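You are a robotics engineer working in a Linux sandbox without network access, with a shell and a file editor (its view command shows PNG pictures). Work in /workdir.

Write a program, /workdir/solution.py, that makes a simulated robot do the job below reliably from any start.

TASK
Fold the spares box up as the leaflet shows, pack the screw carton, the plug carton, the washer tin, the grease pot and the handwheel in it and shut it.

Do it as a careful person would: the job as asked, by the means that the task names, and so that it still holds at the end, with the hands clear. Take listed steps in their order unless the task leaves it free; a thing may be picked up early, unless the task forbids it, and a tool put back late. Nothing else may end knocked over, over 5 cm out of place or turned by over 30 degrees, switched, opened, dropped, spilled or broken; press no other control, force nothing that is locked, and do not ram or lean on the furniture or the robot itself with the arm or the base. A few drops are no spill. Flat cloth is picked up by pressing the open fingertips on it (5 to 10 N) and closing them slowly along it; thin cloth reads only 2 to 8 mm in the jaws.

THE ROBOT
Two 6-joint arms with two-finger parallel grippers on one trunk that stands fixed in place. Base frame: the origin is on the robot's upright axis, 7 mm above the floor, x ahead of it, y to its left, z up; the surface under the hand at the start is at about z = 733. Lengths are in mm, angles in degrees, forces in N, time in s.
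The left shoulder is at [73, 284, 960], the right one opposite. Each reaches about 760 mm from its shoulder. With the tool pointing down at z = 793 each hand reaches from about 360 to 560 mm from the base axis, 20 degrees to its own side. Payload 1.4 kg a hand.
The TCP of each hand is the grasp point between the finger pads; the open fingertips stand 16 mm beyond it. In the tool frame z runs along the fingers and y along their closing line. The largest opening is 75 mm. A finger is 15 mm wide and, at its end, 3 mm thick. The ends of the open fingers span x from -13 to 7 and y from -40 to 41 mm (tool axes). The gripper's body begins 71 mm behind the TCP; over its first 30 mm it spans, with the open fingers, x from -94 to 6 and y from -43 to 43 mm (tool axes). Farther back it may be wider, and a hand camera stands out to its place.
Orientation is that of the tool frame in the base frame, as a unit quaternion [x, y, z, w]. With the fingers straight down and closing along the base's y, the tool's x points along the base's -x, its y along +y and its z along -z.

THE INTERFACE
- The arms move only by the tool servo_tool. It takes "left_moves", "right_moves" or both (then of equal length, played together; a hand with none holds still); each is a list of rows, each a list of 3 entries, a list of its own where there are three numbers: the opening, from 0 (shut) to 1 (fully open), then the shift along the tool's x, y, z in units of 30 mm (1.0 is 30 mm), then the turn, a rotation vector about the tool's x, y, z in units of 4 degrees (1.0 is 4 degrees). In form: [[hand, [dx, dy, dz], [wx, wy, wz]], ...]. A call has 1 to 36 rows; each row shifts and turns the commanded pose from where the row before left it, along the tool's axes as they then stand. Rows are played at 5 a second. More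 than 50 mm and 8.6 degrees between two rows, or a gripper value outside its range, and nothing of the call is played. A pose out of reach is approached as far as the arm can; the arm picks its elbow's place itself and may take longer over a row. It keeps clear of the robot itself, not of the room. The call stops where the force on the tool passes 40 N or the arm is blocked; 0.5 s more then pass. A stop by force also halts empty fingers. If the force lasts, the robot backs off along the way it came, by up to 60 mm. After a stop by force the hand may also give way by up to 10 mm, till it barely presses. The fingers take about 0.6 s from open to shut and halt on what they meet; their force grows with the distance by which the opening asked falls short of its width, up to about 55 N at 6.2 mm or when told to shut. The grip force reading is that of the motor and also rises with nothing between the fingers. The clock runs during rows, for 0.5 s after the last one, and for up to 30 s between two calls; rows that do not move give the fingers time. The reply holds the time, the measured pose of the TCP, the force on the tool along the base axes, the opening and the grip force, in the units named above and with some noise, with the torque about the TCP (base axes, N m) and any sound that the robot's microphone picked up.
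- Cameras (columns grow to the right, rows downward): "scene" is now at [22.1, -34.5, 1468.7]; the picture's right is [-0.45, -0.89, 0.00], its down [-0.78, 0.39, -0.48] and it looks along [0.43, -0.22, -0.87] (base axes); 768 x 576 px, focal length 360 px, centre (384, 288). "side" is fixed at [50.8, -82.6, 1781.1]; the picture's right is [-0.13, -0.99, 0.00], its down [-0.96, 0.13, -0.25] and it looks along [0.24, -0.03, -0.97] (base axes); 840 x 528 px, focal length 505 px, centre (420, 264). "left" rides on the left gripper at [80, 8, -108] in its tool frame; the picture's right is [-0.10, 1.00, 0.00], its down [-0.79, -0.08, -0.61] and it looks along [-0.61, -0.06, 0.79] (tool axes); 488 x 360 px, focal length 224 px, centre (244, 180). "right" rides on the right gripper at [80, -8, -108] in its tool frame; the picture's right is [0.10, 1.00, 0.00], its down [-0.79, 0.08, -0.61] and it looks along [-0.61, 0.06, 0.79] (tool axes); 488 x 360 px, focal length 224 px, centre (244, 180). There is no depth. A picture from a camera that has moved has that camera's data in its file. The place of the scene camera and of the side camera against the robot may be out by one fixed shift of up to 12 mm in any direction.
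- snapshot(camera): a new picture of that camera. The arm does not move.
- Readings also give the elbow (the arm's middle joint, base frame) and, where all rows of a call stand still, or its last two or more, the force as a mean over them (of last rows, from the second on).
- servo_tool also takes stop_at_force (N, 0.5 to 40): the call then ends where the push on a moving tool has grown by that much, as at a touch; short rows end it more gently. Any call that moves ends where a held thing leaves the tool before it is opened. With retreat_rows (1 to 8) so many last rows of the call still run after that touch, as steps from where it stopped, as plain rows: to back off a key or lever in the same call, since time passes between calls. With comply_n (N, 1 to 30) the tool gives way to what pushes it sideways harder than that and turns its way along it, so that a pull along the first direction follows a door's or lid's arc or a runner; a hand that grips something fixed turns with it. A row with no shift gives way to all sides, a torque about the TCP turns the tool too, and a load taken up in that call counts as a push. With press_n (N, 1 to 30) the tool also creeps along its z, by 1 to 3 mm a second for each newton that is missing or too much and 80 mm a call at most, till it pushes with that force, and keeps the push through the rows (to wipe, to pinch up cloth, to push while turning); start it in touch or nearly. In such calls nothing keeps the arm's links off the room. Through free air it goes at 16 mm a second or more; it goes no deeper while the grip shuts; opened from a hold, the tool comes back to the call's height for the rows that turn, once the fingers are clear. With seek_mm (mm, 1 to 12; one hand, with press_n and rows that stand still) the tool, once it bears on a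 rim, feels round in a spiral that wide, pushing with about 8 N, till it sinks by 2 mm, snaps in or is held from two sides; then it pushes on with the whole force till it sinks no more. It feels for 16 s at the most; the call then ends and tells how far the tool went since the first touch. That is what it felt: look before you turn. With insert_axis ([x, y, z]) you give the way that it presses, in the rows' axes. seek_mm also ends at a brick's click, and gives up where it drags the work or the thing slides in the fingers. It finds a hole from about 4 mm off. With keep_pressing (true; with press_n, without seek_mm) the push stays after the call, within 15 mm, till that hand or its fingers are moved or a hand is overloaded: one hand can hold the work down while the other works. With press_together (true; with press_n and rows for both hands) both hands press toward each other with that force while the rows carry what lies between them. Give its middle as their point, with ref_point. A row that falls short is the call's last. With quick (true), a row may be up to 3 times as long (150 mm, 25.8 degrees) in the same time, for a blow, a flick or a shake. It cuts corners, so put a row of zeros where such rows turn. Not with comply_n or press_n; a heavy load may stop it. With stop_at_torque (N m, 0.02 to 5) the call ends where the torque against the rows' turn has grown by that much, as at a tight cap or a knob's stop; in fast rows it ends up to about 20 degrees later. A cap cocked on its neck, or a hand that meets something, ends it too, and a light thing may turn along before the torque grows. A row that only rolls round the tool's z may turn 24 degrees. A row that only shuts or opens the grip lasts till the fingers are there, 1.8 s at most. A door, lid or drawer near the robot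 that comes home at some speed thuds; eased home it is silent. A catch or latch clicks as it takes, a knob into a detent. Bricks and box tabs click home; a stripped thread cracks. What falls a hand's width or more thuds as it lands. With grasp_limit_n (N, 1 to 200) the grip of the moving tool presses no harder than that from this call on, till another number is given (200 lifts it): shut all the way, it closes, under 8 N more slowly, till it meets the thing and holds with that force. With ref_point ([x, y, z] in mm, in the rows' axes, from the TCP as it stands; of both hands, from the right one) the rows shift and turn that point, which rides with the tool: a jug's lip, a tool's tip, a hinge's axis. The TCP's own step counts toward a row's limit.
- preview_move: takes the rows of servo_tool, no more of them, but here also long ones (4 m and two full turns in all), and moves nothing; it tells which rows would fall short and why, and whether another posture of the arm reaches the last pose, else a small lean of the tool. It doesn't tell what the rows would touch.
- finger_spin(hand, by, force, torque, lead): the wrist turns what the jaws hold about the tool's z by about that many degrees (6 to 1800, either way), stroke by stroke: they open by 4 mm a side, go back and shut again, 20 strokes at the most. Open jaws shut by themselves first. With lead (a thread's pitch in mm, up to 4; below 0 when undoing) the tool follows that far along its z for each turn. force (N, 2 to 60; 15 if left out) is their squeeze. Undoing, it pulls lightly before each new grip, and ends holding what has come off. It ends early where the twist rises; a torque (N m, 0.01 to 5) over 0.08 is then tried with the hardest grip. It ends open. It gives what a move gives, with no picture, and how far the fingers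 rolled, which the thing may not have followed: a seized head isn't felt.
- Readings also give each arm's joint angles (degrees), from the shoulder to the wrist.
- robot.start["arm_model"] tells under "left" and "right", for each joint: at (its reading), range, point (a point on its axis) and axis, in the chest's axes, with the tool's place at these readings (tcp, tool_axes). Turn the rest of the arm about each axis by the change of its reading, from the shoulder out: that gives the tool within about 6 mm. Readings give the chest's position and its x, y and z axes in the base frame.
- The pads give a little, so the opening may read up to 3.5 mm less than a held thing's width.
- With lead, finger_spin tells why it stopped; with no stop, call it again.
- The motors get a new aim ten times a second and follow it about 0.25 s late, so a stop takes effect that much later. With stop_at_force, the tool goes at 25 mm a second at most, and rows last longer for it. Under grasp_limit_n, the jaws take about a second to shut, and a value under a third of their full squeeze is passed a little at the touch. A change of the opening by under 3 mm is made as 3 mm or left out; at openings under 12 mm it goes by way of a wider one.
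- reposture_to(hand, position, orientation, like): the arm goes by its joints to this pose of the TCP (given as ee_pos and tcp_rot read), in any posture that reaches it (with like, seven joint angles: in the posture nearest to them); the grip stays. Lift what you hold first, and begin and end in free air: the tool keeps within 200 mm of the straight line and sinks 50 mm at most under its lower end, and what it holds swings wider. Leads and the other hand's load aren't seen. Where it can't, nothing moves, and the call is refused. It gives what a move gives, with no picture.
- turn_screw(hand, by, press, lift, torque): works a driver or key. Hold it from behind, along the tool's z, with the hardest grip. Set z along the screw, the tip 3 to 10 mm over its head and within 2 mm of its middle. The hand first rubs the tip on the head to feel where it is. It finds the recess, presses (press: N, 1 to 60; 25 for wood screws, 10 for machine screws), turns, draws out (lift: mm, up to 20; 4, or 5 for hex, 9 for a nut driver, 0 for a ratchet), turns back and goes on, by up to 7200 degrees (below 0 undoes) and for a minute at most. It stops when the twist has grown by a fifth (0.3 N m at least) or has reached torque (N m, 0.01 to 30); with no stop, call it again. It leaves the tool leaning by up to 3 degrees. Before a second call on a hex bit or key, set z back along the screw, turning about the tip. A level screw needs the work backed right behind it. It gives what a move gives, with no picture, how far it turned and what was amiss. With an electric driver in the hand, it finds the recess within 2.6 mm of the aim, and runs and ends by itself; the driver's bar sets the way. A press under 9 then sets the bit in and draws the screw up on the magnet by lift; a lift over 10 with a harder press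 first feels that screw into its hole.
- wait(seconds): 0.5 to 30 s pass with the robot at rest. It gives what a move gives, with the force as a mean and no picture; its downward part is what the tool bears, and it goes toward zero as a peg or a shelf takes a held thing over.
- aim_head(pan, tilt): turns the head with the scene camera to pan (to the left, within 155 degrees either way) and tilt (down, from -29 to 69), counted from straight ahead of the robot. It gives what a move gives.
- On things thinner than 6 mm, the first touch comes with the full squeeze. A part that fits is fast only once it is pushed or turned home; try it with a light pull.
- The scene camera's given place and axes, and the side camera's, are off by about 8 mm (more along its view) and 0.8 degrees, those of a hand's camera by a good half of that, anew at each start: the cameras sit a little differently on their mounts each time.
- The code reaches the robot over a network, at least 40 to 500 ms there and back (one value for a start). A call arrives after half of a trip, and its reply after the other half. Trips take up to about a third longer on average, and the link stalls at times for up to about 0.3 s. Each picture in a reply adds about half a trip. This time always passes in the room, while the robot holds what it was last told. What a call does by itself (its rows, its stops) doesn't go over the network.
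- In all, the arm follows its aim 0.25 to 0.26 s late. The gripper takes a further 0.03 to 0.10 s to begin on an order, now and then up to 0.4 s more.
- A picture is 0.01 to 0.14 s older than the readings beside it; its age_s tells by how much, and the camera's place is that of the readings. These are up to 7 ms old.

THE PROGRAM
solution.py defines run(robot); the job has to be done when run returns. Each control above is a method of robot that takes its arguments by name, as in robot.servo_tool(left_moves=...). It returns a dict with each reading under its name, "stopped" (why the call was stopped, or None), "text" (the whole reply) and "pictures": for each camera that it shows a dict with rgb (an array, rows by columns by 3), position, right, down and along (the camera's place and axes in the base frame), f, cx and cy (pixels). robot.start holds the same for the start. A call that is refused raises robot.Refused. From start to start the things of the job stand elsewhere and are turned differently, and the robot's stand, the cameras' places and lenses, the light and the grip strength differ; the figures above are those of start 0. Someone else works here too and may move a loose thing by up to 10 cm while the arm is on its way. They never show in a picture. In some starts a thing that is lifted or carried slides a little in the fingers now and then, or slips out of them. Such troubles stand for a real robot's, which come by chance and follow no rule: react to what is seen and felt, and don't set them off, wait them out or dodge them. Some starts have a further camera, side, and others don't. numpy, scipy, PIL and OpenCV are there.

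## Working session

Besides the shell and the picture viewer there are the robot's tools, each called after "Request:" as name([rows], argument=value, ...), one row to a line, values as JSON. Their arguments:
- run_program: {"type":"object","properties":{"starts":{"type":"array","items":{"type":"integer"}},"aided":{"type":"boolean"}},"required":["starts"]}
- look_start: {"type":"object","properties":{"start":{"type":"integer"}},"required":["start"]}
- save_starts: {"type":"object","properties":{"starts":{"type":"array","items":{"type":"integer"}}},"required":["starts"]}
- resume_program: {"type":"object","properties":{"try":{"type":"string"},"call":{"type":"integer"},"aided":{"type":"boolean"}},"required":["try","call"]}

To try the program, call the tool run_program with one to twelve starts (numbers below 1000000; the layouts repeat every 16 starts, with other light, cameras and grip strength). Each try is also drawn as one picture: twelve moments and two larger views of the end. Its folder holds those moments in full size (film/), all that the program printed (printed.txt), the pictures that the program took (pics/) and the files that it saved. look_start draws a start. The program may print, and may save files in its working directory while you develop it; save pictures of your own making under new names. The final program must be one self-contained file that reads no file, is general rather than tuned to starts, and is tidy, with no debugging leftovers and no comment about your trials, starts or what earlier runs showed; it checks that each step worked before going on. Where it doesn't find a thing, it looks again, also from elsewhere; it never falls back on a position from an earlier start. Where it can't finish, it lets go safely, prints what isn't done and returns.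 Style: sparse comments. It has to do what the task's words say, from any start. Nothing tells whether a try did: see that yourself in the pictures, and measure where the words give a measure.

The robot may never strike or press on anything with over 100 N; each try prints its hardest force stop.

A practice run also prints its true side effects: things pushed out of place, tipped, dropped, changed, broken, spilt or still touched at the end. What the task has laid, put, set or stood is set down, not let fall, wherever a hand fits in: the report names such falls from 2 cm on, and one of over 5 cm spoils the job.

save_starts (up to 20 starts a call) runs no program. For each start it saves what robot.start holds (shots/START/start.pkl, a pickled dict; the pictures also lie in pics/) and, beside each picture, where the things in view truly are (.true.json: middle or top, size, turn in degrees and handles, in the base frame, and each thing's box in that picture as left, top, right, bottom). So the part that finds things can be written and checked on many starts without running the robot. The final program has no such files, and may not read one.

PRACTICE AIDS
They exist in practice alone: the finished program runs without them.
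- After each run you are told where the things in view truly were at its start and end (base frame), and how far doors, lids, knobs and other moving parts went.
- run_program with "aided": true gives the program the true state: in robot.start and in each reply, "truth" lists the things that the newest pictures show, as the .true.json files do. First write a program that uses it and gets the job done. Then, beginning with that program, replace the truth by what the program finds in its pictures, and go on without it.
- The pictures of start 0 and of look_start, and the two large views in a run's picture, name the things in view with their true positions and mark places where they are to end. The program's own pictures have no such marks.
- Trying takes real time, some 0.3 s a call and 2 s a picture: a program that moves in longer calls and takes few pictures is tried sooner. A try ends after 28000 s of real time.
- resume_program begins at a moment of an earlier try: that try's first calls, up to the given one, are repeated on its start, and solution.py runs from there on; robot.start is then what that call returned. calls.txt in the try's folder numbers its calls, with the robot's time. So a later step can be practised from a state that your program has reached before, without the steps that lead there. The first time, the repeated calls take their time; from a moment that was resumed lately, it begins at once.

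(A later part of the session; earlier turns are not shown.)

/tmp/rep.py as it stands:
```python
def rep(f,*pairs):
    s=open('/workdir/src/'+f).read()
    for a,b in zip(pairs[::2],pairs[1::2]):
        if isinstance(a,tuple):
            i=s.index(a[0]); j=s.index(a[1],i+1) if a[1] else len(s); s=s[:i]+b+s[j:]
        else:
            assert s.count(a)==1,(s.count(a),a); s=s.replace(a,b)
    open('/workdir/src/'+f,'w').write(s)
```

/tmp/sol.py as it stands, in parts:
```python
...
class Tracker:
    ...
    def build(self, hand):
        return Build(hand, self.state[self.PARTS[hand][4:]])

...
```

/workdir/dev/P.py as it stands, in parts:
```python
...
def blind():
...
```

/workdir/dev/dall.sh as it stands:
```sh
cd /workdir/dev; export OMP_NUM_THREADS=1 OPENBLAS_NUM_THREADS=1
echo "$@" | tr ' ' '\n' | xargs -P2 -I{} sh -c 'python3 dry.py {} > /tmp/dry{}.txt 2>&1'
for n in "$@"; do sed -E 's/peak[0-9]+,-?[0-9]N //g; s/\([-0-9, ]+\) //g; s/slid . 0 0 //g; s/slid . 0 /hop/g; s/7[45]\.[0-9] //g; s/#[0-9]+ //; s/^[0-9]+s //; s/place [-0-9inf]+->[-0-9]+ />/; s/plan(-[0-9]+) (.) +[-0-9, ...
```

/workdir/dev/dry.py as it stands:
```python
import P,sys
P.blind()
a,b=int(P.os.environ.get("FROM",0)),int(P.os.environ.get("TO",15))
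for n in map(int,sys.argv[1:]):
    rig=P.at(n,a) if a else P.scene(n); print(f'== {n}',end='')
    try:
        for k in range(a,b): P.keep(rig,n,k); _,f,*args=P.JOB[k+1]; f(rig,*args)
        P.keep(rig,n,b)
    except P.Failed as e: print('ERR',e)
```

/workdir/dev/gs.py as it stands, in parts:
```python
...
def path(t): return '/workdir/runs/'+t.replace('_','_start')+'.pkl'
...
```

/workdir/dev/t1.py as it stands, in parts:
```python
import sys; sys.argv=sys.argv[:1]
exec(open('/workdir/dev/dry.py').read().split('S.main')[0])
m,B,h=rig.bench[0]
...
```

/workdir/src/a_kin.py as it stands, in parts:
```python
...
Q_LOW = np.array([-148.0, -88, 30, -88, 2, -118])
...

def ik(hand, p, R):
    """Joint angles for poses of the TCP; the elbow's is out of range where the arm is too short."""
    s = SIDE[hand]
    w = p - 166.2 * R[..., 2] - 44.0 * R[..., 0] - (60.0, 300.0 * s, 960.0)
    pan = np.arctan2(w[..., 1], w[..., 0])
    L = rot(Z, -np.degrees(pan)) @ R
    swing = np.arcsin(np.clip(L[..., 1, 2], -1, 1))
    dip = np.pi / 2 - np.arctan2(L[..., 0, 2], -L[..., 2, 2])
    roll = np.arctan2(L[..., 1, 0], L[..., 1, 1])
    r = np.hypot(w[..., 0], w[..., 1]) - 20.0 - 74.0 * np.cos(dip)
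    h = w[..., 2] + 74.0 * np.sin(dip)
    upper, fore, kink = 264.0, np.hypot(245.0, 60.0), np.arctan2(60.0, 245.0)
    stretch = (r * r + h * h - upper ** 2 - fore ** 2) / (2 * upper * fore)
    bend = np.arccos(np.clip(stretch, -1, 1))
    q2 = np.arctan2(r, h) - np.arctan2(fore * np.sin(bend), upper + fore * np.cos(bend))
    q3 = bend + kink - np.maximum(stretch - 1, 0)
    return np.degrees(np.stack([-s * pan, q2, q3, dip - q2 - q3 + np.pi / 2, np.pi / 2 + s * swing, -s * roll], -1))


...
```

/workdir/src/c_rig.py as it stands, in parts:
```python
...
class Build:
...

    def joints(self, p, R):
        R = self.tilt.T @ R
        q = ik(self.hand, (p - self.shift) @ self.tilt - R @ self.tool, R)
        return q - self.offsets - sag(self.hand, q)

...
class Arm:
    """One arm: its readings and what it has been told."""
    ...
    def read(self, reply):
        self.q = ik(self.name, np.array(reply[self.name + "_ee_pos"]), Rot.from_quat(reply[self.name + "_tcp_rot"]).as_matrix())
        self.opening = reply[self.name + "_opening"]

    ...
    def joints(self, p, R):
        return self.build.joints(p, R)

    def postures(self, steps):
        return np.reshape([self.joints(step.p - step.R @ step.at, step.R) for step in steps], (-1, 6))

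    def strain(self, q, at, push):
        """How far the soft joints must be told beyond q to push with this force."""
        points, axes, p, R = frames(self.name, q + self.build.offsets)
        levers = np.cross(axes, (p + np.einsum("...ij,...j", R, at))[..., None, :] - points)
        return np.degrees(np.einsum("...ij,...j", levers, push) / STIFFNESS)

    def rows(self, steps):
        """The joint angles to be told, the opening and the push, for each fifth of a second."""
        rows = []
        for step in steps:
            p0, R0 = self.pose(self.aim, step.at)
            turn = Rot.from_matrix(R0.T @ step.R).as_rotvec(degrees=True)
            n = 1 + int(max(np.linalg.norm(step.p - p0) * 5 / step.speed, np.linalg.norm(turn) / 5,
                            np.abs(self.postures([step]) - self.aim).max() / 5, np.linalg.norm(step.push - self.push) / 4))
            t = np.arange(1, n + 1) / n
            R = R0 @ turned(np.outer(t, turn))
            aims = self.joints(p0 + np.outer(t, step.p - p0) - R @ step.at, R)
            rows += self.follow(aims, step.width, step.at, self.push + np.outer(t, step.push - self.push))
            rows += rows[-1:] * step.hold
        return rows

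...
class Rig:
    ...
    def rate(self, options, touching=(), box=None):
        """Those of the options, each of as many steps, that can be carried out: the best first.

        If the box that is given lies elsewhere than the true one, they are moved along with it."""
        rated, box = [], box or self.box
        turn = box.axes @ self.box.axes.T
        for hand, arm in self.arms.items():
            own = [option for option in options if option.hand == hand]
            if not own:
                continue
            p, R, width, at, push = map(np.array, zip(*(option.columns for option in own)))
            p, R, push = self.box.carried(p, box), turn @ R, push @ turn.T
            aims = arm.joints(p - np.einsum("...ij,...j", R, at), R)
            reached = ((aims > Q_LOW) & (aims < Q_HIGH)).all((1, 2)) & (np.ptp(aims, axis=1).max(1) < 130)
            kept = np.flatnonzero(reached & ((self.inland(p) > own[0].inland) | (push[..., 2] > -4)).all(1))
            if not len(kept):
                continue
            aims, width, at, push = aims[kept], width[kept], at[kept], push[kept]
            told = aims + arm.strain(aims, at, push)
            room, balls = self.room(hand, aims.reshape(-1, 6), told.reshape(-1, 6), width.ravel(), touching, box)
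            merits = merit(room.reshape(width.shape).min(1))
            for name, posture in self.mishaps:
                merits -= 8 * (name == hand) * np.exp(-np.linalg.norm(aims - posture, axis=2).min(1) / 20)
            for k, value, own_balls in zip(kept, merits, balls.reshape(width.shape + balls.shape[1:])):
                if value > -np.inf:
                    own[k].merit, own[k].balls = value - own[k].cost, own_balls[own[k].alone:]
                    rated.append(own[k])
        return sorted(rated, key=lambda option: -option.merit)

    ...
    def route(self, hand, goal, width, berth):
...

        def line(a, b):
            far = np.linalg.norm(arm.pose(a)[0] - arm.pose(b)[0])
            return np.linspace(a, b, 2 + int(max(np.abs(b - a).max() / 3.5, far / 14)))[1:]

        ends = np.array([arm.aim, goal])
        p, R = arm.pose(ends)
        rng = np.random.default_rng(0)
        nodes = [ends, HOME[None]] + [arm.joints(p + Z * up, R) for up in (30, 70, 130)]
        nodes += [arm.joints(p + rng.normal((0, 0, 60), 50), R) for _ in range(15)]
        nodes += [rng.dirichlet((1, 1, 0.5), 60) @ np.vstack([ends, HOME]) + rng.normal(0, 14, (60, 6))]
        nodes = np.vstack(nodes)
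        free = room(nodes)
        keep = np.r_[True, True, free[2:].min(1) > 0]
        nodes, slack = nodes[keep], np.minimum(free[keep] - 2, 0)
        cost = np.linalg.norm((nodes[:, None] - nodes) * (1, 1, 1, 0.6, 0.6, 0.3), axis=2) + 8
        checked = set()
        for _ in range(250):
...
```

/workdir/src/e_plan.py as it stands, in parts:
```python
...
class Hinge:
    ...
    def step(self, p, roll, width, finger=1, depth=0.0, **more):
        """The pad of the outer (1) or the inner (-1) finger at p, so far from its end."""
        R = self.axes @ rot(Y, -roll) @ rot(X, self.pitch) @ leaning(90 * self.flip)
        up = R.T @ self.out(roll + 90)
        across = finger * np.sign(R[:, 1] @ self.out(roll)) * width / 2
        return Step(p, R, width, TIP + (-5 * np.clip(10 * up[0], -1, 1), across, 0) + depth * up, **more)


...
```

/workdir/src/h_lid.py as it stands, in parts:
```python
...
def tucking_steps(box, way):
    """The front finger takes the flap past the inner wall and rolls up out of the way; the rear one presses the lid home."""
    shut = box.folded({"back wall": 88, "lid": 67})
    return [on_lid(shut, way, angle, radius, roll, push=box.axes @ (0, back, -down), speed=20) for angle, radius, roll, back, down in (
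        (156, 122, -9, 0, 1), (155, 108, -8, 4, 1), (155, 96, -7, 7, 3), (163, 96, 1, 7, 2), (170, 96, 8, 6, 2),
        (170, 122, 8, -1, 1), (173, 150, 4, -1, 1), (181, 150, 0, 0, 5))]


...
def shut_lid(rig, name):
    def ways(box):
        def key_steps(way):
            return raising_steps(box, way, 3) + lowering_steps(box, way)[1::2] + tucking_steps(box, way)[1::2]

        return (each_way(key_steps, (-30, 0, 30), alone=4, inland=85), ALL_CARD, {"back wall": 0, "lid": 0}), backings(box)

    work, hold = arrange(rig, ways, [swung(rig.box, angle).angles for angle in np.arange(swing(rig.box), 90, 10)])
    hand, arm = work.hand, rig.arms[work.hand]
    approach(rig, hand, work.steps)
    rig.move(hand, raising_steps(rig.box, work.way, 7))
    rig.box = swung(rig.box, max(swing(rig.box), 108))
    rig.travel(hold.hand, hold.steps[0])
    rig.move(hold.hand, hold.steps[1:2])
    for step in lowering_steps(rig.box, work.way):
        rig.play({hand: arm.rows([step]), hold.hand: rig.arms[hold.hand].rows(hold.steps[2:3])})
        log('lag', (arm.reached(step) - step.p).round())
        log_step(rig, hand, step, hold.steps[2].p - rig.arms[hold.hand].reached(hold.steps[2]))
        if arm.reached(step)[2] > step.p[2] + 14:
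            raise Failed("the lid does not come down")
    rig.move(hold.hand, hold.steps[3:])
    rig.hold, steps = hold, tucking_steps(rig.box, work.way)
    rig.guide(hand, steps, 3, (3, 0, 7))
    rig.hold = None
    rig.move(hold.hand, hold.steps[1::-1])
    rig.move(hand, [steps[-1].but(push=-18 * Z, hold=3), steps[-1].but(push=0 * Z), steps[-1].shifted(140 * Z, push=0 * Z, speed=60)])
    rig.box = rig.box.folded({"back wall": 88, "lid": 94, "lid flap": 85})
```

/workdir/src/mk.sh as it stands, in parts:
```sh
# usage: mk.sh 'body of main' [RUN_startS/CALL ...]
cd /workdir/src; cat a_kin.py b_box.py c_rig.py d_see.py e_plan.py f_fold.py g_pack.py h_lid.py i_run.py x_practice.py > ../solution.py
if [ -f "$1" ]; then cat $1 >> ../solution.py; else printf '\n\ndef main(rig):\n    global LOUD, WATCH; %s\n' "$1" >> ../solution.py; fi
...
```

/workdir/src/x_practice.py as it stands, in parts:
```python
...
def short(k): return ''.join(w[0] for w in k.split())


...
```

```bash
pkill -f dall.sh; pkill xargs; pkill -f dry.py; cd /workdir/dev; grep -n "\.joints(" ../src/[a-i]_*.py | cut -c1-150; python3 - <<'E'
from rep import rep
rep('h_lid.py','(170, 122, 8, -1, 1), (173, 150, 4, -1, 1), (181, 150, 0, 0, 5))]','(170, 118, 8, -1, 1), (173, 146, -2, -1, 1), (181, 149, -5, 0, 5))]','push=-18 * Z, hold=3','push=-15 * Z, hold=3')
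rep('a_kin.py','''def ik(hand, p, R):
    """Joint angles for poses of the TCP; the elbow's is out of range where the arm is too short."""''','''def ik(hand, p, R, straightest=-180.0):
    """Joint angles for poses of the TCP. Where the arm is too short, the elbow's is out of range, or is kept to a limit."""''',
'''    bend = np.arccos(np.clip(stretch, -1, 1))
''','''    bend = np.maximum(np.arccos(np.clip(stretch, -1, 1)) - np.maximum(stretch - 1, 0), np.radians(straightest) - kink)
''','''    q3 = bend + kink - np.maximum(stretch - 1, 0)
''','''    q3 = bend + kink
''')
rep('c_rig.py','''    def joints(self, p, R):
        R = self.tilt.T @ R
        q = ik(self.hand, (p - self.shift) @ self.tilt - R @ self.tool, R)''','''    def joints(self, p, R, **limit):
        R = self.tilt.T @ R
        q = ik(self.hand, (p - self.shift) @ self.tilt - R @ self.tool, R, **limit)''',
'''    def joints(self, p, R):
        return self.build.joints(p, R)

''','','np.reshape([self.joints(step.p','np.reshape([self.build.joints(step.p',
'aims = self.joints(p0 + np.outer(t, step.p - p0) - R @ step.at, R)','aims = self.build.joints(p0 + np.outer(t, step.p - p0) - R @ step.at, R, straightest=Q_LOW[2] + 3)',
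'[arm.joints(p + Z * up','[arm.build.joints(p + Z * up','[arm.joints(p + rng','[arm.build.joints(p + rng','aims = arm.joints(p -','aims = arm.build.joints(p -')
E
cat >> dry.py <<'E'
E
python3 - <<'E'
s=open('/workdir/dev/dry.py').read()
if 'CLIP' not in s:
    s=s.replace("P.blind()\n","""P.blind()
_f=P.Arm.follow
def follow(self,aims,width,at=P.TIP,pushes=0*P.Z):
    t=aims+self.strain(aims,at,P.np.broadcast_to(pushes,(len(aims),3))); e=P.np.maximum(P.Q_LOW-t,t-P.Q_HIGH).max(0)
    if e.max()>0.5: print(f'CLIP{e.argmax()+1}:{e.max():.0f}',end=' ')
    elif aims[:,2].min()<32.9: print('SHORT',end=' ')
    return _f(self,aims,width,at,pushes)
P.Arm.follow=follow
""")
    open('/workdir/dev/dry.py','w').write(s)
E
(sh dall.sh 0 1 2 3 4 5 6 7 8 9 10 11 12 13 14 15 > /tmp/dall.txt 2>&1 &); sleep 570
```

```text
../src/c_rig.py:96:        return self.build.joints(p, R)
../src/c_rig.py:99:        return np.reshape([self.joints(step.p - step.R @ step.at, step.R) for step in steps], (-1, 6))
../src/c_rig.py:117:            aims = self.joints(p0 + np.outer(t, step.p - p0) - R @ step.at, R)
../src/c_rig.py:252:            aims = arm.joints(p - np.einsum("...ij,...j", R, at), R)
../src/c_rig.py:305:        nodes = [ends, HOME[None]] + [arm.joints(p + Z * up, R) for up in (30, 70, 130)]
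../src/c_rig.py:306:        nodes += [arm.joints(p + rng.normal((0, 0, 60), 50), R) for _ in range(15)]
```

```bash
for i in $(seq 56); do [ -s /tmp/dall.txt ] && break; sleep 10; done; sleep 2; sed -E 's/>[-0-9,]+ //g; s/W( 9)+//; s/\| (carton|tin|pot|handwheel) -[0-9]+. //g' /tmp/dall.txt | grep . | cut -c1-330
```

```text
== 0 rs -45l  ls -24l  lfe -25l  rfe -42r  lbe -24l  rbe -25l  wt -26r  wt -25r -4l -4l -25r  SHORT 9 SHORT 9 SHORT 9 SHORT 9 SHORT SHORT 9 SHORT 9 SHORT 9 SHORT 9 SHORT 9 9 9 9 SHORT 9 SHORT 9 SHORT 9 SHORT 9 SHORT CLIP4:3 CLIP4:2  p  lf -61l  rlw -44l  llw -54l  l -9l  bw -9l  bw -17r lag  
== 1 rs -37l  ls -39r  lfe -18r  rfe -24l  lbe aside carton 10 -29 aside carton 9 -30 -36l  rbe -27l  wt -25r  wt -20r -4l -4l -20r   p draw -16  lf -48l  rlw -18l  llw -34r  l -16r  bw -41r  bw -11l lag  
== 2 ls -33r  rs -49l  lfe -25r  rfe -42l  lbe -30l  rbe -30l  wt -24r  wt -27r -4l -24l -27r  SHORT 9 SHORT 9 SHORT 9 SHORT 9 SHORT 9 9 9 9 9 9 9 9 SHORT  p  lf -43l  rlw -38l  llw -24r  l -6l  bw -14l  bw -6r lag  
== 3 ls aside carton 11 -16 -12r  rs -40l  lfe -20r  rfe -34l  lbe aside handwheel 5 -15 -34r  rbe -28l  wt -44l  wt -23r -4l -4l -23r  SHORT 9 SHORT 9 SHORT 9 SHORT 9 SHORT 9 9 9 9 9 9 9 9 SHORT  p draw -29  lf -48l  rlw -42l  llw -30r  l -9l  bw -22l  bw -16r lag  
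== 4 rs -37l  ls -39r  lfe -20r  rfe aside carton 14 -39 -23l  lbe aside carton 9 -26 -50r  rbe -35l  wt -44l  wt -20r -4l -5l -20r   p draw -29  lf -49l  rlw -33l CLIP4:1  llw -31r  l -10l  bw -23l  bw -15r lag  
== 5 rs -25l  ls -68r SHORT SHORT  lfe -18r  rfe -23l  lbe aside handwheel 8 -9 -38r  rbe -29l  wt -23r  wt -25r -4l -5l -25r  SHORT 9 SHORT 9 SHORT 9 SHORT 9 SHORT 9 9 9 9 SHORT 9 SHORT 9 SHORT 9 SHORT 9 SHORT SHORT  p draw -56  lf -35l  rlw -19l  llw -42r  l -10l  bw -19l  bw -13r lag  
== 6 rs -22l  ls -28r  lfe -21r  rfe -40l  lbe -40r  rbe -35l  wt -29r  wt -33r -4l -5l -33r   p draw -16  lf -55l  rlw -19l  llw -39r  l -5l  bw -17l  bw -6r lag  SHORT 
== 7 ls -31r  rs -33l  lfe -19r  rfe -23l  lbe aside carton 3 -25 aside tin 6 -31 -36r  rbe -30l  wt -29r  wt -30r -4l -6l -30r  SHORT  p draw -27  lf -36l  rlw -34l  llw -30r  l -9l  bw -15l  bw -10r lag  SHORT 
== 8 ls aside carton 18 -17 aside tin 23 -20 aside pot 23 -39 -14r  rs -33l  lfe -19r  rfe -27l  lbe -43r  rbe -37l  wt -27r  wt -24r -4l -5l -24r   p draw -10 draw -22  lf -52l  rlw -12l  llw -28r  l -10l  bw -25l  bw -11r lag  
== 9 ls aside carton 23 -18 aside carton 27 -29 -14r  rs -43l CLIP4:2 CLIP4:2  lfe -18r  rfe -34l  lbe aside carton 5 -41 aside tin 4 -30 -38r  rbe -34l  wt -32r  wt -26r -4l -5l -26r   p draw -24 draw -16  lf place -70-540,-140,36 -58l  rlw -19l  llw -37r  l -6l  bw -20l  bw -12r lag  
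== 10 rs -26l  ls -39r  lfe -20r  rfe -36l  lbe aside tin 14 -25 -51r  rbe -33l  wt -45l  wt -25r -4l -4l -25r   p draw -22 draw -39 draw -35  lf -62l  rlw -21l  llw -29r  l -6l  bw -20l  bw -17r lag  
== 11 rs -29l  ls -28r  lfe -20r  rfe -27l  lbe -52r  rbe -34l  wt -24r  wt -22r -4l -8l -22r   p draw -37  lf -49l  rlw -21l  llw -24r  l -6l  bw -18l  bw -10r lag  
== 12 rs -28l  ls -31r  lfe -19r  rfe -39l  lbe -40r  rbe -36l  wt -27r  wt -20r -4l -5l -20r   p draw -11 draw -35  lf place -71-580,-220,44 -57l  rlw -18l  llw -26r  l -17l  bw -25l  bw -15r lag  
== 13 ls -48r  rs aside carton 13 -20 -40l  lfe -19r  rfe -26l  lbe aside handwheel 15 -23 -45r  rbe -34l  wt -28r  wt -22r -4l -5l -22r   p draw -32  lf -56l  rlw -45l CLIP4:5 CLIP4:4 CLIP4:2  llw -27r  l -6l  bw -18l  bw -5r lag  SHORT 
== 14 rs -37l  ls -33r  lfe -18r  rfe -23l  lbe -42r  rbe -34l  wt -27r  wt -26r -4l -4l -26r   p draw -26 draw -59 draw -15  lf -47l  rlw -18l  llw -35r  l -6l  bw -15l  bw -8r lag  
== 15 rs -34l  ls -39r  lfe -20r  rfe -43l  lbe aside carton 29 -30 aside handwheel 27 draw -12 -34r  rbe -33l  wt aside tin 9 -24 -21r  wt -21r -4l -4l -21r   p draw -37  lf -57l  rlw -20l  llw -32r  l -10l  bw -17l  bw -15r lag  
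```

```bash
cd /workdir/src; ls; wc -l *.py; grep -n "def lock_front" -A140 f_fold.py
```

```text
a_kin.py
b_box.py
c_rig.py
d_see.py
e_plan.py
f_fold.py
final.py
g_pack.py
h_lid.py
i_run.py
mk.sh
old
x_practice.py
   160 a_kin.py
   106 b_box.py
   390 c_rig.py
   604 d_see.py
   272 e_plan.py
   308 f_fold.py
    23 final.py
   186 g_pack.py
   114 h_lid.py
    30 i_run.py
   138 x_practice.py
  2331 total
218:def lock_front(rig, name):
219-    """Rolls the inner wall down over the ears, easing off once so that they spring back, and pinches it till its tabs click home."""
220-    def steps(way):
221-        top = curl(rig.box)
222-        rising = [roll_step(rig.box, way, *row, False) for row in np.linspace((rig.box.angles["front wall"], top, 7), (90, max(top, 80), 12), 5)]
223-        rolling = [roll_step(rig.box, way, 90, max(top, angle), radius) for angle, radius in (
224-            (82, 15), (95, 25), (80, 25), (97, 27), (110, 30), (123, 31), (136, 33), (148, 35), (160, 37))]
225-        beside = rising[0].shifted(-25 * rig.box.axes[:, 1], push=0 * Z)
226-        return [beside.shifted(60 * Z), beside, *rising, *rolling]
227-
228-    def ways(box):
229-        options = each_way(lambda way: [steps(way)[k] for k in (0, 1, 6, -1)], (-20, 0, 20), range(-20, 21, 10))
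230-        return (options, ALL_CARD, LOCKED), presses(box, FRONT_SPOTS, 19, -5 * box.axes[:, 1])
231-
232-    if curl(rig.box) < 38:
233-        return raise_front(rig, name)
234-    arrange(rig, ways)
235-    for side in SIDES:
236-        set_upright(rig, side)
237-    with working(rig, ways) as (hand, way):
238-        hinge, rolling, rig.heard = Hinge(rig.box, "front wall", way), steps(way), ""
239-        rig.move(hand, rolling[:2], 15)
240-        rig.guide(hand, rolling[2:], 6, (4, 4, 8), 11)
241-        rig.move(hand, [rolling[-1].but(width=0, hold=5)])
242-        log('W', rig.arms[hand].opening)
243-        if not 8 < rig.arms[hand].opening < 38:
244-            raise Failed("the inner wall is not between the fingers")
245-        for roll, height in ((18, 12), (24, 9), (14, 9), (20, 14)):
246-            shut = hinge.step(hinge.point(90, height) - 7 * hinge.out(0), roll, 0, push=-5 * Z, hold=6)
247-            free = shut.shifted(10 * Z, width=40, push=0 * Z, hold=4)
248-            for grip in (55, 25, 10, 4):
249-                rig.move(hand, [shut], grip)
250-                log(rig.arms[hand].opening)
251-            rig.move(hand, [free])
252-            if "click" in rig.heard:
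253-                break
254-        rig.move(hand, [free.shifted(70 * Z, width=50, hold=0)])
255-        rig.box = rig.box.folded({**LOCKED, **dict.fromkeys(EARS[:2], 90)})
256-
257-
258-def shapes(name):
259-    """The sets of angles that a panel, and those that fold with it, may have."""
260-    if name in LOCKED:
261-        return [LOCKED] + [dict(zip(LOCKED, (wall, 0.9 * top, 0.1 * top))) for wall, top in product(range(0, 71, 5), range(0, 130, 9))]
262-    if name in SIDES:
263-        ears = borne_by([name]) - {name}
264-        return [{**dict.fromkeys(ears, ear), name: angle} for angle in range(0, 104, 3) for ear in range(0, -50 if angle > 78 else -1, -8)]
265-    if name == "back wall":
266-        pairs = sorted(product(range(88, 0, -5), range(94, -2, -5)), key=sum, reverse=True)
267-        return [{"back wall": wall, "lid": lid, "lid flap": flap} for wall, lid in pairs if abs(lid - wall) < 35
268-                for flap in ((85,) if wall + lid > 165 else (70, 58, 45, 30))]
269-    if name in EARS:
270-        return [{PANELS[name][0]: side, name: angle} for angle, side in product(range(-58, 90, 3), range(76, 95, 3))]
271-    return [{name: angle} for angle in range(0, 112, 2)]
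272-
273-
274-def fold(rig, action, least, *names):
275-    """Works on creases until they are seen to rest at this angle or more, taken together."""
276-    def angle():
277-        return sum(map(rig.box.angles.get, names))
278-
279-    for _ in range(7):
280-        before = angle()
281-        log_start(rig, names[0])
282-        try:
283-            action(rig, names[0])
284-        except Failed as failure:
285-            log('FAILED', failure)
286-            print(f"The {names[-1]} is not folded yet: {failure}")
287-            rig.mishaps += [(hand, arm.aim) for hand, arm in rig.arms.items()]
288-            rig.let_go()
289-        rig.eyes.inspect(shapes(names[0]))
290-        log_end(rig, *names)
291-        if angle() >= min(least, before + 10):
292-            rig.mishaps.clear()
293-        if angle() >= least:
294-            return
295-    raise Failed(f"the {names[-1]} could not be folded")
296-
297-
298-def fold_sides(rig):
299-    for name in sorted(SIDES, key=lambda name: -best_ways(rig, rig.box, *upturn_ways(name, rig.box))[2]):
300-        fold(rig, turn_up, 84, name)
301-
302-
303-def check_ears(rig):
304-    """A back ear that has been knocked outward would jam the back wall."""
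305-    for name in EARS[2:]:
306-        rig.eyes.inspect(shapes(name))
307-        if rig.box.angles[name] < 80:
308-            fold(rig, turn_in, 80, name)
```

```bash
cd /workdir/src; python3 final.py; mkdir -p old/r161; cp *.py old/r161/; cp ../solution.py old/r161/solution.py; wc -l ../solution.py; python3 -c "
import sys; sys.path.insert(0,'/workdir'); import solution; print('ok')"
```

```text
undefined set() unused set() set()
unused in shut_lid {'name'}
unused in scores {'lens', 'turn', 'top'}
2138 lines; longest 152
2138 ../solution.py
ok
```

Request:
run_program(starts=[80,81,82,83,84,85,86,87,88,89,91,92])

```text
start 80: the program ran to its end; ended at 2627 s after 1181 calls; force stops 0; side effects: none; picture: runs/161_start80/film.png
truly, at the start (base frame, mm): spares box middle [286.0, 234.0, 746.0], turned 41.0 degrees; screw carton middle [493.0, -38.0, 756.0], turned 167.0 degrees; spares box inside top [285.0, 235.0, 748.0], turned 41.0 degrees; plug carton middle [363.0, -27.0, 756.0], turned -9.0 degrees; washer tin middle [595.0, 50.0, 755.0], turned 85.0 degrees; grease pot middle [426.0, -88.0, 757.0], turned 131.0 degrees; handwheel middle [696.0, 110.0, 757.0], turned -30.0 degrees; spares box front wall middle [362.0, 145.0, 746.0], turned to -0.0 degrees (shut 90.0, open 0.0); spares box right side middle [382.0, 316.0, 746.0], turned to 0.0 degrees (shut 90.0, open 0.0); spares box left front ear middle [267.0, 62.0, 746.0], turned to -0.0 degrees (shut 90.0, open 0.0); spares box wall top middle [380.0, 124.0, 746.0], turned to -0.0 degrees (shut 90.0, open 0.0); spares box right front ear middle [459.0, 227.0, 746.0], turned to -0.0 degrees (shut 90.0, open 0.0); leaflet middle [463.0, 425.0, 892.0], turned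 -46.0 degrees; spares box back wall middle [211.0, 322.0, 746.0], turned to -0.0 degrees (shut 90.0, open 0.0); spares box inner wall middle [398.0, 103.0, 746.0], turned to 0.0 degrees (shut 90.0, open 0.0); spares box left side middle [191.0, 151.0, 746.0], turned to 0.0 degrees (shut 90.0, open 0.0)
truly, at the end (base frame, mm): spares box middle [474.0, -88.0, 746.0], turned 46.0 degrees; screw carton middle [522.0, -78.0, 759.0], turned -163.0 degrees; spares box inside top [472.0, -87.0, 748.0], turned 46.0 degrees; plug carton middle [462.0, -139.0, 759.0], turned 16.0 degrees; washer tin middle [486.0, -17.0, 758.0], turned 162.0 degrees; grease pot middle [432.0, -52.0, 760.0], turned 118.0 degrees; handwheel middle [410.0, -104.0, 760.0], turned -137.0 degrees; leaflet middle [463.0, 425.0, 892.0], turned -46.0 degrees; spares box left side middle [403.0, -162.0, 771.0], turned to 89.6 degrees (shut 90.0, open 0.0); spares box left lid wing middle [404.0, -154.0, 773.0], turned to 93.5 degrees (shut 90.0, open 0.0); spares box left front ear middle [488.0, -201.0, 771.0], turned to 89.6 degrees (shut 90.0, open 0.0); spares box lid middle [469.0, -83.0, 792.0], turned to 94.5 degrees (shut 90.0, open 0.0); spares box wall top middle [538.0, -149.0, 796.0], turned to 80.1 degrees (shut 90.0, open 0.0); spares box inner wall middle [535.0, -146.0, 772.0], turned to 98.9 degrees (shut 90.0, open 0.0); spares box back wall middle [407.0, -24.0, 771.0], turned to 87.7 degrees (shut 90.0, open 0.0); spares box lid flap middle [532.0, -143.0, 768.0], turned to 85.3 degrees (shut 90.0, open 0.0)
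truly, parts that move: spares box front wall turns from 90 (shut) to 0 (open) degrees: -0 at the start, -5.7 to 90.6 on the way, 89.5 at the end; spares box right side turns from 90 (shut) to 0 (open) degrees: 0 at the start, 0 to 145.1 on the way, 89.6 at the end; spares box left front ear turns from 90 (shut) to 0 (open) degrees: -0 at the start, -40.5 to 158 on the way, 89.6 at the end; spares box wall top turns from 90 (shut) to 0 (open) degrees: -0 at the start, -0.2 to 98.4 on the way, 80.1 at the end; spares box right front ear turns from 90 (shut) to 0 (open) degrees: -0 at the start, -20.8 to 151.3 on the way, 89.6 at the end; spares box back wall turns from 90 (shut) to 0 (open) degrees: -0 at the start, -0.2 to 90.5 on the way, 87.7 at the end; spares box inner wall turns from 90 (shut) to 0 (open) degrees: 0 at the start, 0 to 109.6 on the way, 98.9 at the end; spares box left side turns from 90 (shut) to 0 (open) degrees: 0 at the start, 0 to 150.5 on the way, 89.6 at the end
The right front ear is not folded yet: the finger slipped off the card
The box is folded, packed and shut.

start 81: the program ran to its end; ended at 2588 s after 1133 calls; force stops 1, the hardest at 40 N; side effects: none; picture: runs/161_start81/film.png
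truly, at the start (base frame, mm): spares box middle [330.0, 161.0, 746.0], turned 40.0 degrees; screw carton middle [421.0, -96.0, 755.0], turned -42.0 degrees; spares box inside top [329.0, 163.0, 747.0], turned 40.0 degrees; plug carton middle [535.0, -1.0, 755.0], turned 167.0 degrees; washer tin middle [616.0, 30.0, 754.0], turned 161.0 degrees; grease pot middle [578.0, -118.0, 756.0], turned -61.0 degrees; handwheel middle [712.0, -34.0, 756.0], turned -94.0 degrees; spares box left side middle [233.0, 81.0, 746.0], turned to 0.0 degrees (shut 90.0, open 0.0); spares box front wall middle [404.0, 72.0, 746.0], turned to -0.0 degrees (shut 90.0, open 0.0); spares box left front ear middle [308.0, -10.0, 746.0], turned to -0.0 degrees (shut 90.0, open 0.0); spares box wall top middle [422.0, 51.0, 746.0], turned to -0.0 degrees (shut 90.0, open 0.0); spares box back wall middle [255.0, 251.0, 746.0], turned to -0.0 degrees (shut 90.0, open 0.0); spares box left back ear middle [159.0, 170.0, 746.0], turned to 0.0 degrees (shut 90.0, open 0.0); spares box inner wall middle [439.0, 29.0, 746.0], turned to 0.0 degrees (shut 90.0, open 0.0); spares box right side middle [427.0, 242.0, 746.0], turned to 0.0 degrees (shut 90.0, open 0.0); spares box right front ear middle [502.0, 152.0, 746.0], turned to -0.0 degrees (shut 90.0, open 0.0)
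truly, at the end (base frame, mm): spares box middle [521.0, -52.0, 746.0], turned 39.0 degrees; screw carton middle [501.0, -100.0, 758.0], turned -141.0 degrees; spares box inside top [520.0, -51.0, 747.0], turned 39.0 degrees; plug carton middle [568.0, -45.0, 758.0], turned -139.0 degrees; washer tin middle [533.0, 18.0, 757.0], turned 171.0 degrees; grease pot middle [481.0, -7.0, 760.0], turned 77.0 degrees; handwheel middle [451.0, -49.0, 759.0], turned -84.0 degrees; leaflet middle [453.0, 392.0, 892.0], turned -49.0 degrees; spares box left side middle [441.0, -116.0, 771.0], turned to 89.6 degrees (shut 90.0, open 0.0); spares box left lid wing middle [443.0, -108.0, 772.0], turned to 94.4 degrees (shut 90.0, open 0.0); spares box left front ear middle [519.0, -167.0, 771.0], turned to 89.6 degrees (shut 90.0, open 0.0); spares box left back ear middle [408.0, -30.0, 771.0], turned to 89.7 degrees (shut 90.0, open 0.0); spares box back wall middle [463.0, 20.0, 771.0], turned to 87.6 degrees (shut 90.0, open 0.0); spares box wall top middle [576.0, -121.0, 796.0], turned to 80.0 degrees (shut 90.0, open 0.0); spares box lid middle [516.0, -47.0, 792.0], turned to 94.6 degrees (shut 90.0, open 0.0); spares box right back ear middle [523.0, 63.0, 770.0], turned to 89.4 degrees (shut 90.0, open 0.0)
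truly, parts that move: spares box left side turns from 90 (shut) to 0 (open) degrees: 0 at the start, 0 to 151.1 on the way, 89.6 at the end; spares box front wall turns from 90 (shut) to 0 (open) degrees: -0 at the start, -0.2 to 90.6 on the way, 89.5 at the end; spares box left front ear turns from 90 (shut) to 0 (open) degrees: -0 at the start, -40.7 to 157.7 on the way, 89.6 at the end; spares box wall top turns from 90 (shut) to 0 (open) degrees: -0 at the start, -0.1 to 98.3 on the way, 80 at the end; spares box back wall turns from 90 (shut) to 0 (open) degrees: -0 at the start, -0.2 to 90.5 on the way, 87.6 at the end; spares box left back ear turns from 90 (shut) to 0 (open) degrees: 0 at the start, -23 to 160.8 on the way, 89.7 at the end; spares box inner wall turns from 90 (shut) to 0 (open) degrees: 0 at the start, 0 to 110.3 on the way, 99.1 at the end; spares box right side turns from 90 (shut) to 0 (open) degrees: 0 at the start, 0 to 159.9 on the way, 90 at the end
The plug carton is not packed yet: an arm has met something
The box is folded, packed and shut.

start 82: the program ran to its end; ended at 2456 s after 1011 calls; force stops 0; side effects: none; picture: runs/161_start82/film.png
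truly, at the start (base frame, mm): spares box middle [375.0, 175.0, 745.0], turned 39.0 degrees; screw carton middle [400.0, -128.0, 755.0], turned -59.0 degrees; spares box inside top [374.0, 177.0, 747.0], turned 39.0 degrees; plug carton middle [415.0, -243.0, 755.0], turned -9.0 degrees; washer tin middle [536.0, -205.0, 754.0], turned -29.0 degrees; grease pot middle [314.0, -75.0, 756.0], turned 80.0 degrees; handwheel middle [556.0, -113.0, 756.0], turned 84.0 degrees; spares box left side middle [278.0, 95.0, 745.0], turned to 0.0 degrees (shut 90.0, open 0.0); spares box left back ear middle [204.0, 185.0, 745.0], turned to 0.0 degrees (shut 90.0, open 0.0); spares box left front ear middle [352.0, 4.0, 745.0], turned to -0.0 degrees (shut 90.0, open 0.0); spares box back wall middle [302.0, 265.0, 745.0], turned to -0.0 degrees (shut 90.0, open 0.0); spares box front wall middle [449.0, 85.0, 745.0], turned to -0.0 degrees (shut 90.0, open 0.0); spares box wall top middle [467.0, 64.0, 745.0], turned to -0.0 degrees (shut 90.0, open 0.0); spares box inner wall middle [484.0, 42.0, 745.0], turned to -0.0 degrees (shut 90.0, open 0.0); spares box right side middle [473.0, 255.0, 745.0], turned to 0.0 degrees (shut 90.0, open 0.0); spares box left lid wing middle [139.0, 280.0, 745.0], turned to 0.0 degrees (shut 90.0, open 0.0)
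truly, at the end (base frame, mm): spares box middle [443.0, -146.0, 745.0], turned 35.0 degrees; screw carton middle [491.0, -144.0, 758.0], turned 37.0 degrees; spares box inside top [442.0, -145.0, 747.0], turned 35.0 degrees; plug carton middle [428.0, -195.0, 758.0], turned 35.0 degrees; washer tin middle [464.0, -77.0, 757.0], turned 39.0 degrees; grease pot middle [409.0, -99.0, 759.0], turned 116.0 degrees; handwheel middle [375.0, -145.0, 759.0], turned -148.0 degrees; spares box left side middle [360.0, -204.0, 770.0], turned to 90.9 degrees (shut 90.0, open 0.0); spares box left lid wing middle [362.0, -197.0, 772.0], turned to 94.5 degrees (shut 90.0, open 0.0); spares box left front ear middle [435.0, -260.0, 769.0], turned to 89.6 degrees (shut 90.0, open 0.0); spares box left back ear middle [332.0, -116.0, 769.0], turned to 89.5 degrees (shut 90.0, open 0.0); spares box lid middle [439.0, -140.0, 791.0], turned to 94.6 degrees (shut 90.0, open 0.0); spares box wall top middle [494.0, -218.0, 795.0], turned to 79.6 degrees (shut 90.0, open 0.0); spares box inner wall middle [492.0, -215.0, 771.0], turned to 99.4 degrees (shut 90.0, open 0.0); spares box lid flap middle [489.0, -211.0, 767.0], turned to 85.1 degrees (shut 90.0, open 0.0); spares box front wall middle [496.0, -221.0, 770.0], turned to 89.5 degrees (shut 90.0, open 0.0)
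truly, parts that move: spares box left side turns from 90 (shut) to 0 (open) degrees: 0 at the start, 0 to 158.2 on the way, 90.9 at the end; spares box left back ear turns from 90 (shut) to 0 (open) degrees: 0 at the start, -36.8 to 161.5 on the way, 89.5 at the end; spares box left front ear turns from 90 (shut) to 0 (open) degrees: -0 at the start, -65.8 to 156.4 on the way, 89.6 at the end; spares box back wall turns from 90 (shut) to 0 (open) degrees: -0 at the start, -0.8 to 90.5 on the way, 87.6 at the end; spares box front wall turns from 90 (shut) to 0 (open) degrees: -0 at the start, -1.8 to 90.6 on the way, 89.5 at the end; spares box wall top turns from 90 (shut) to 0 (open) degrees: -0 at the start, -0.2 to 98.5 on the way, 79.6 at the end; spares box inner wall turns from 90 (shut) to 0 (open) degrees: -0 at the start, -0 to 109.6 on the way, 99.4 at the end; spares box right side turns from 90 (shut) to 0 (open) degrees: 0 at the start, 0 to 153.7 on the way, 90.1 at the end
The box is folded, packed and shut.

start 83: the program ran to its end; ended at 2238 s after 1025 calls; force stops 0; side effects: none; picture: runs/161_start83/film.png
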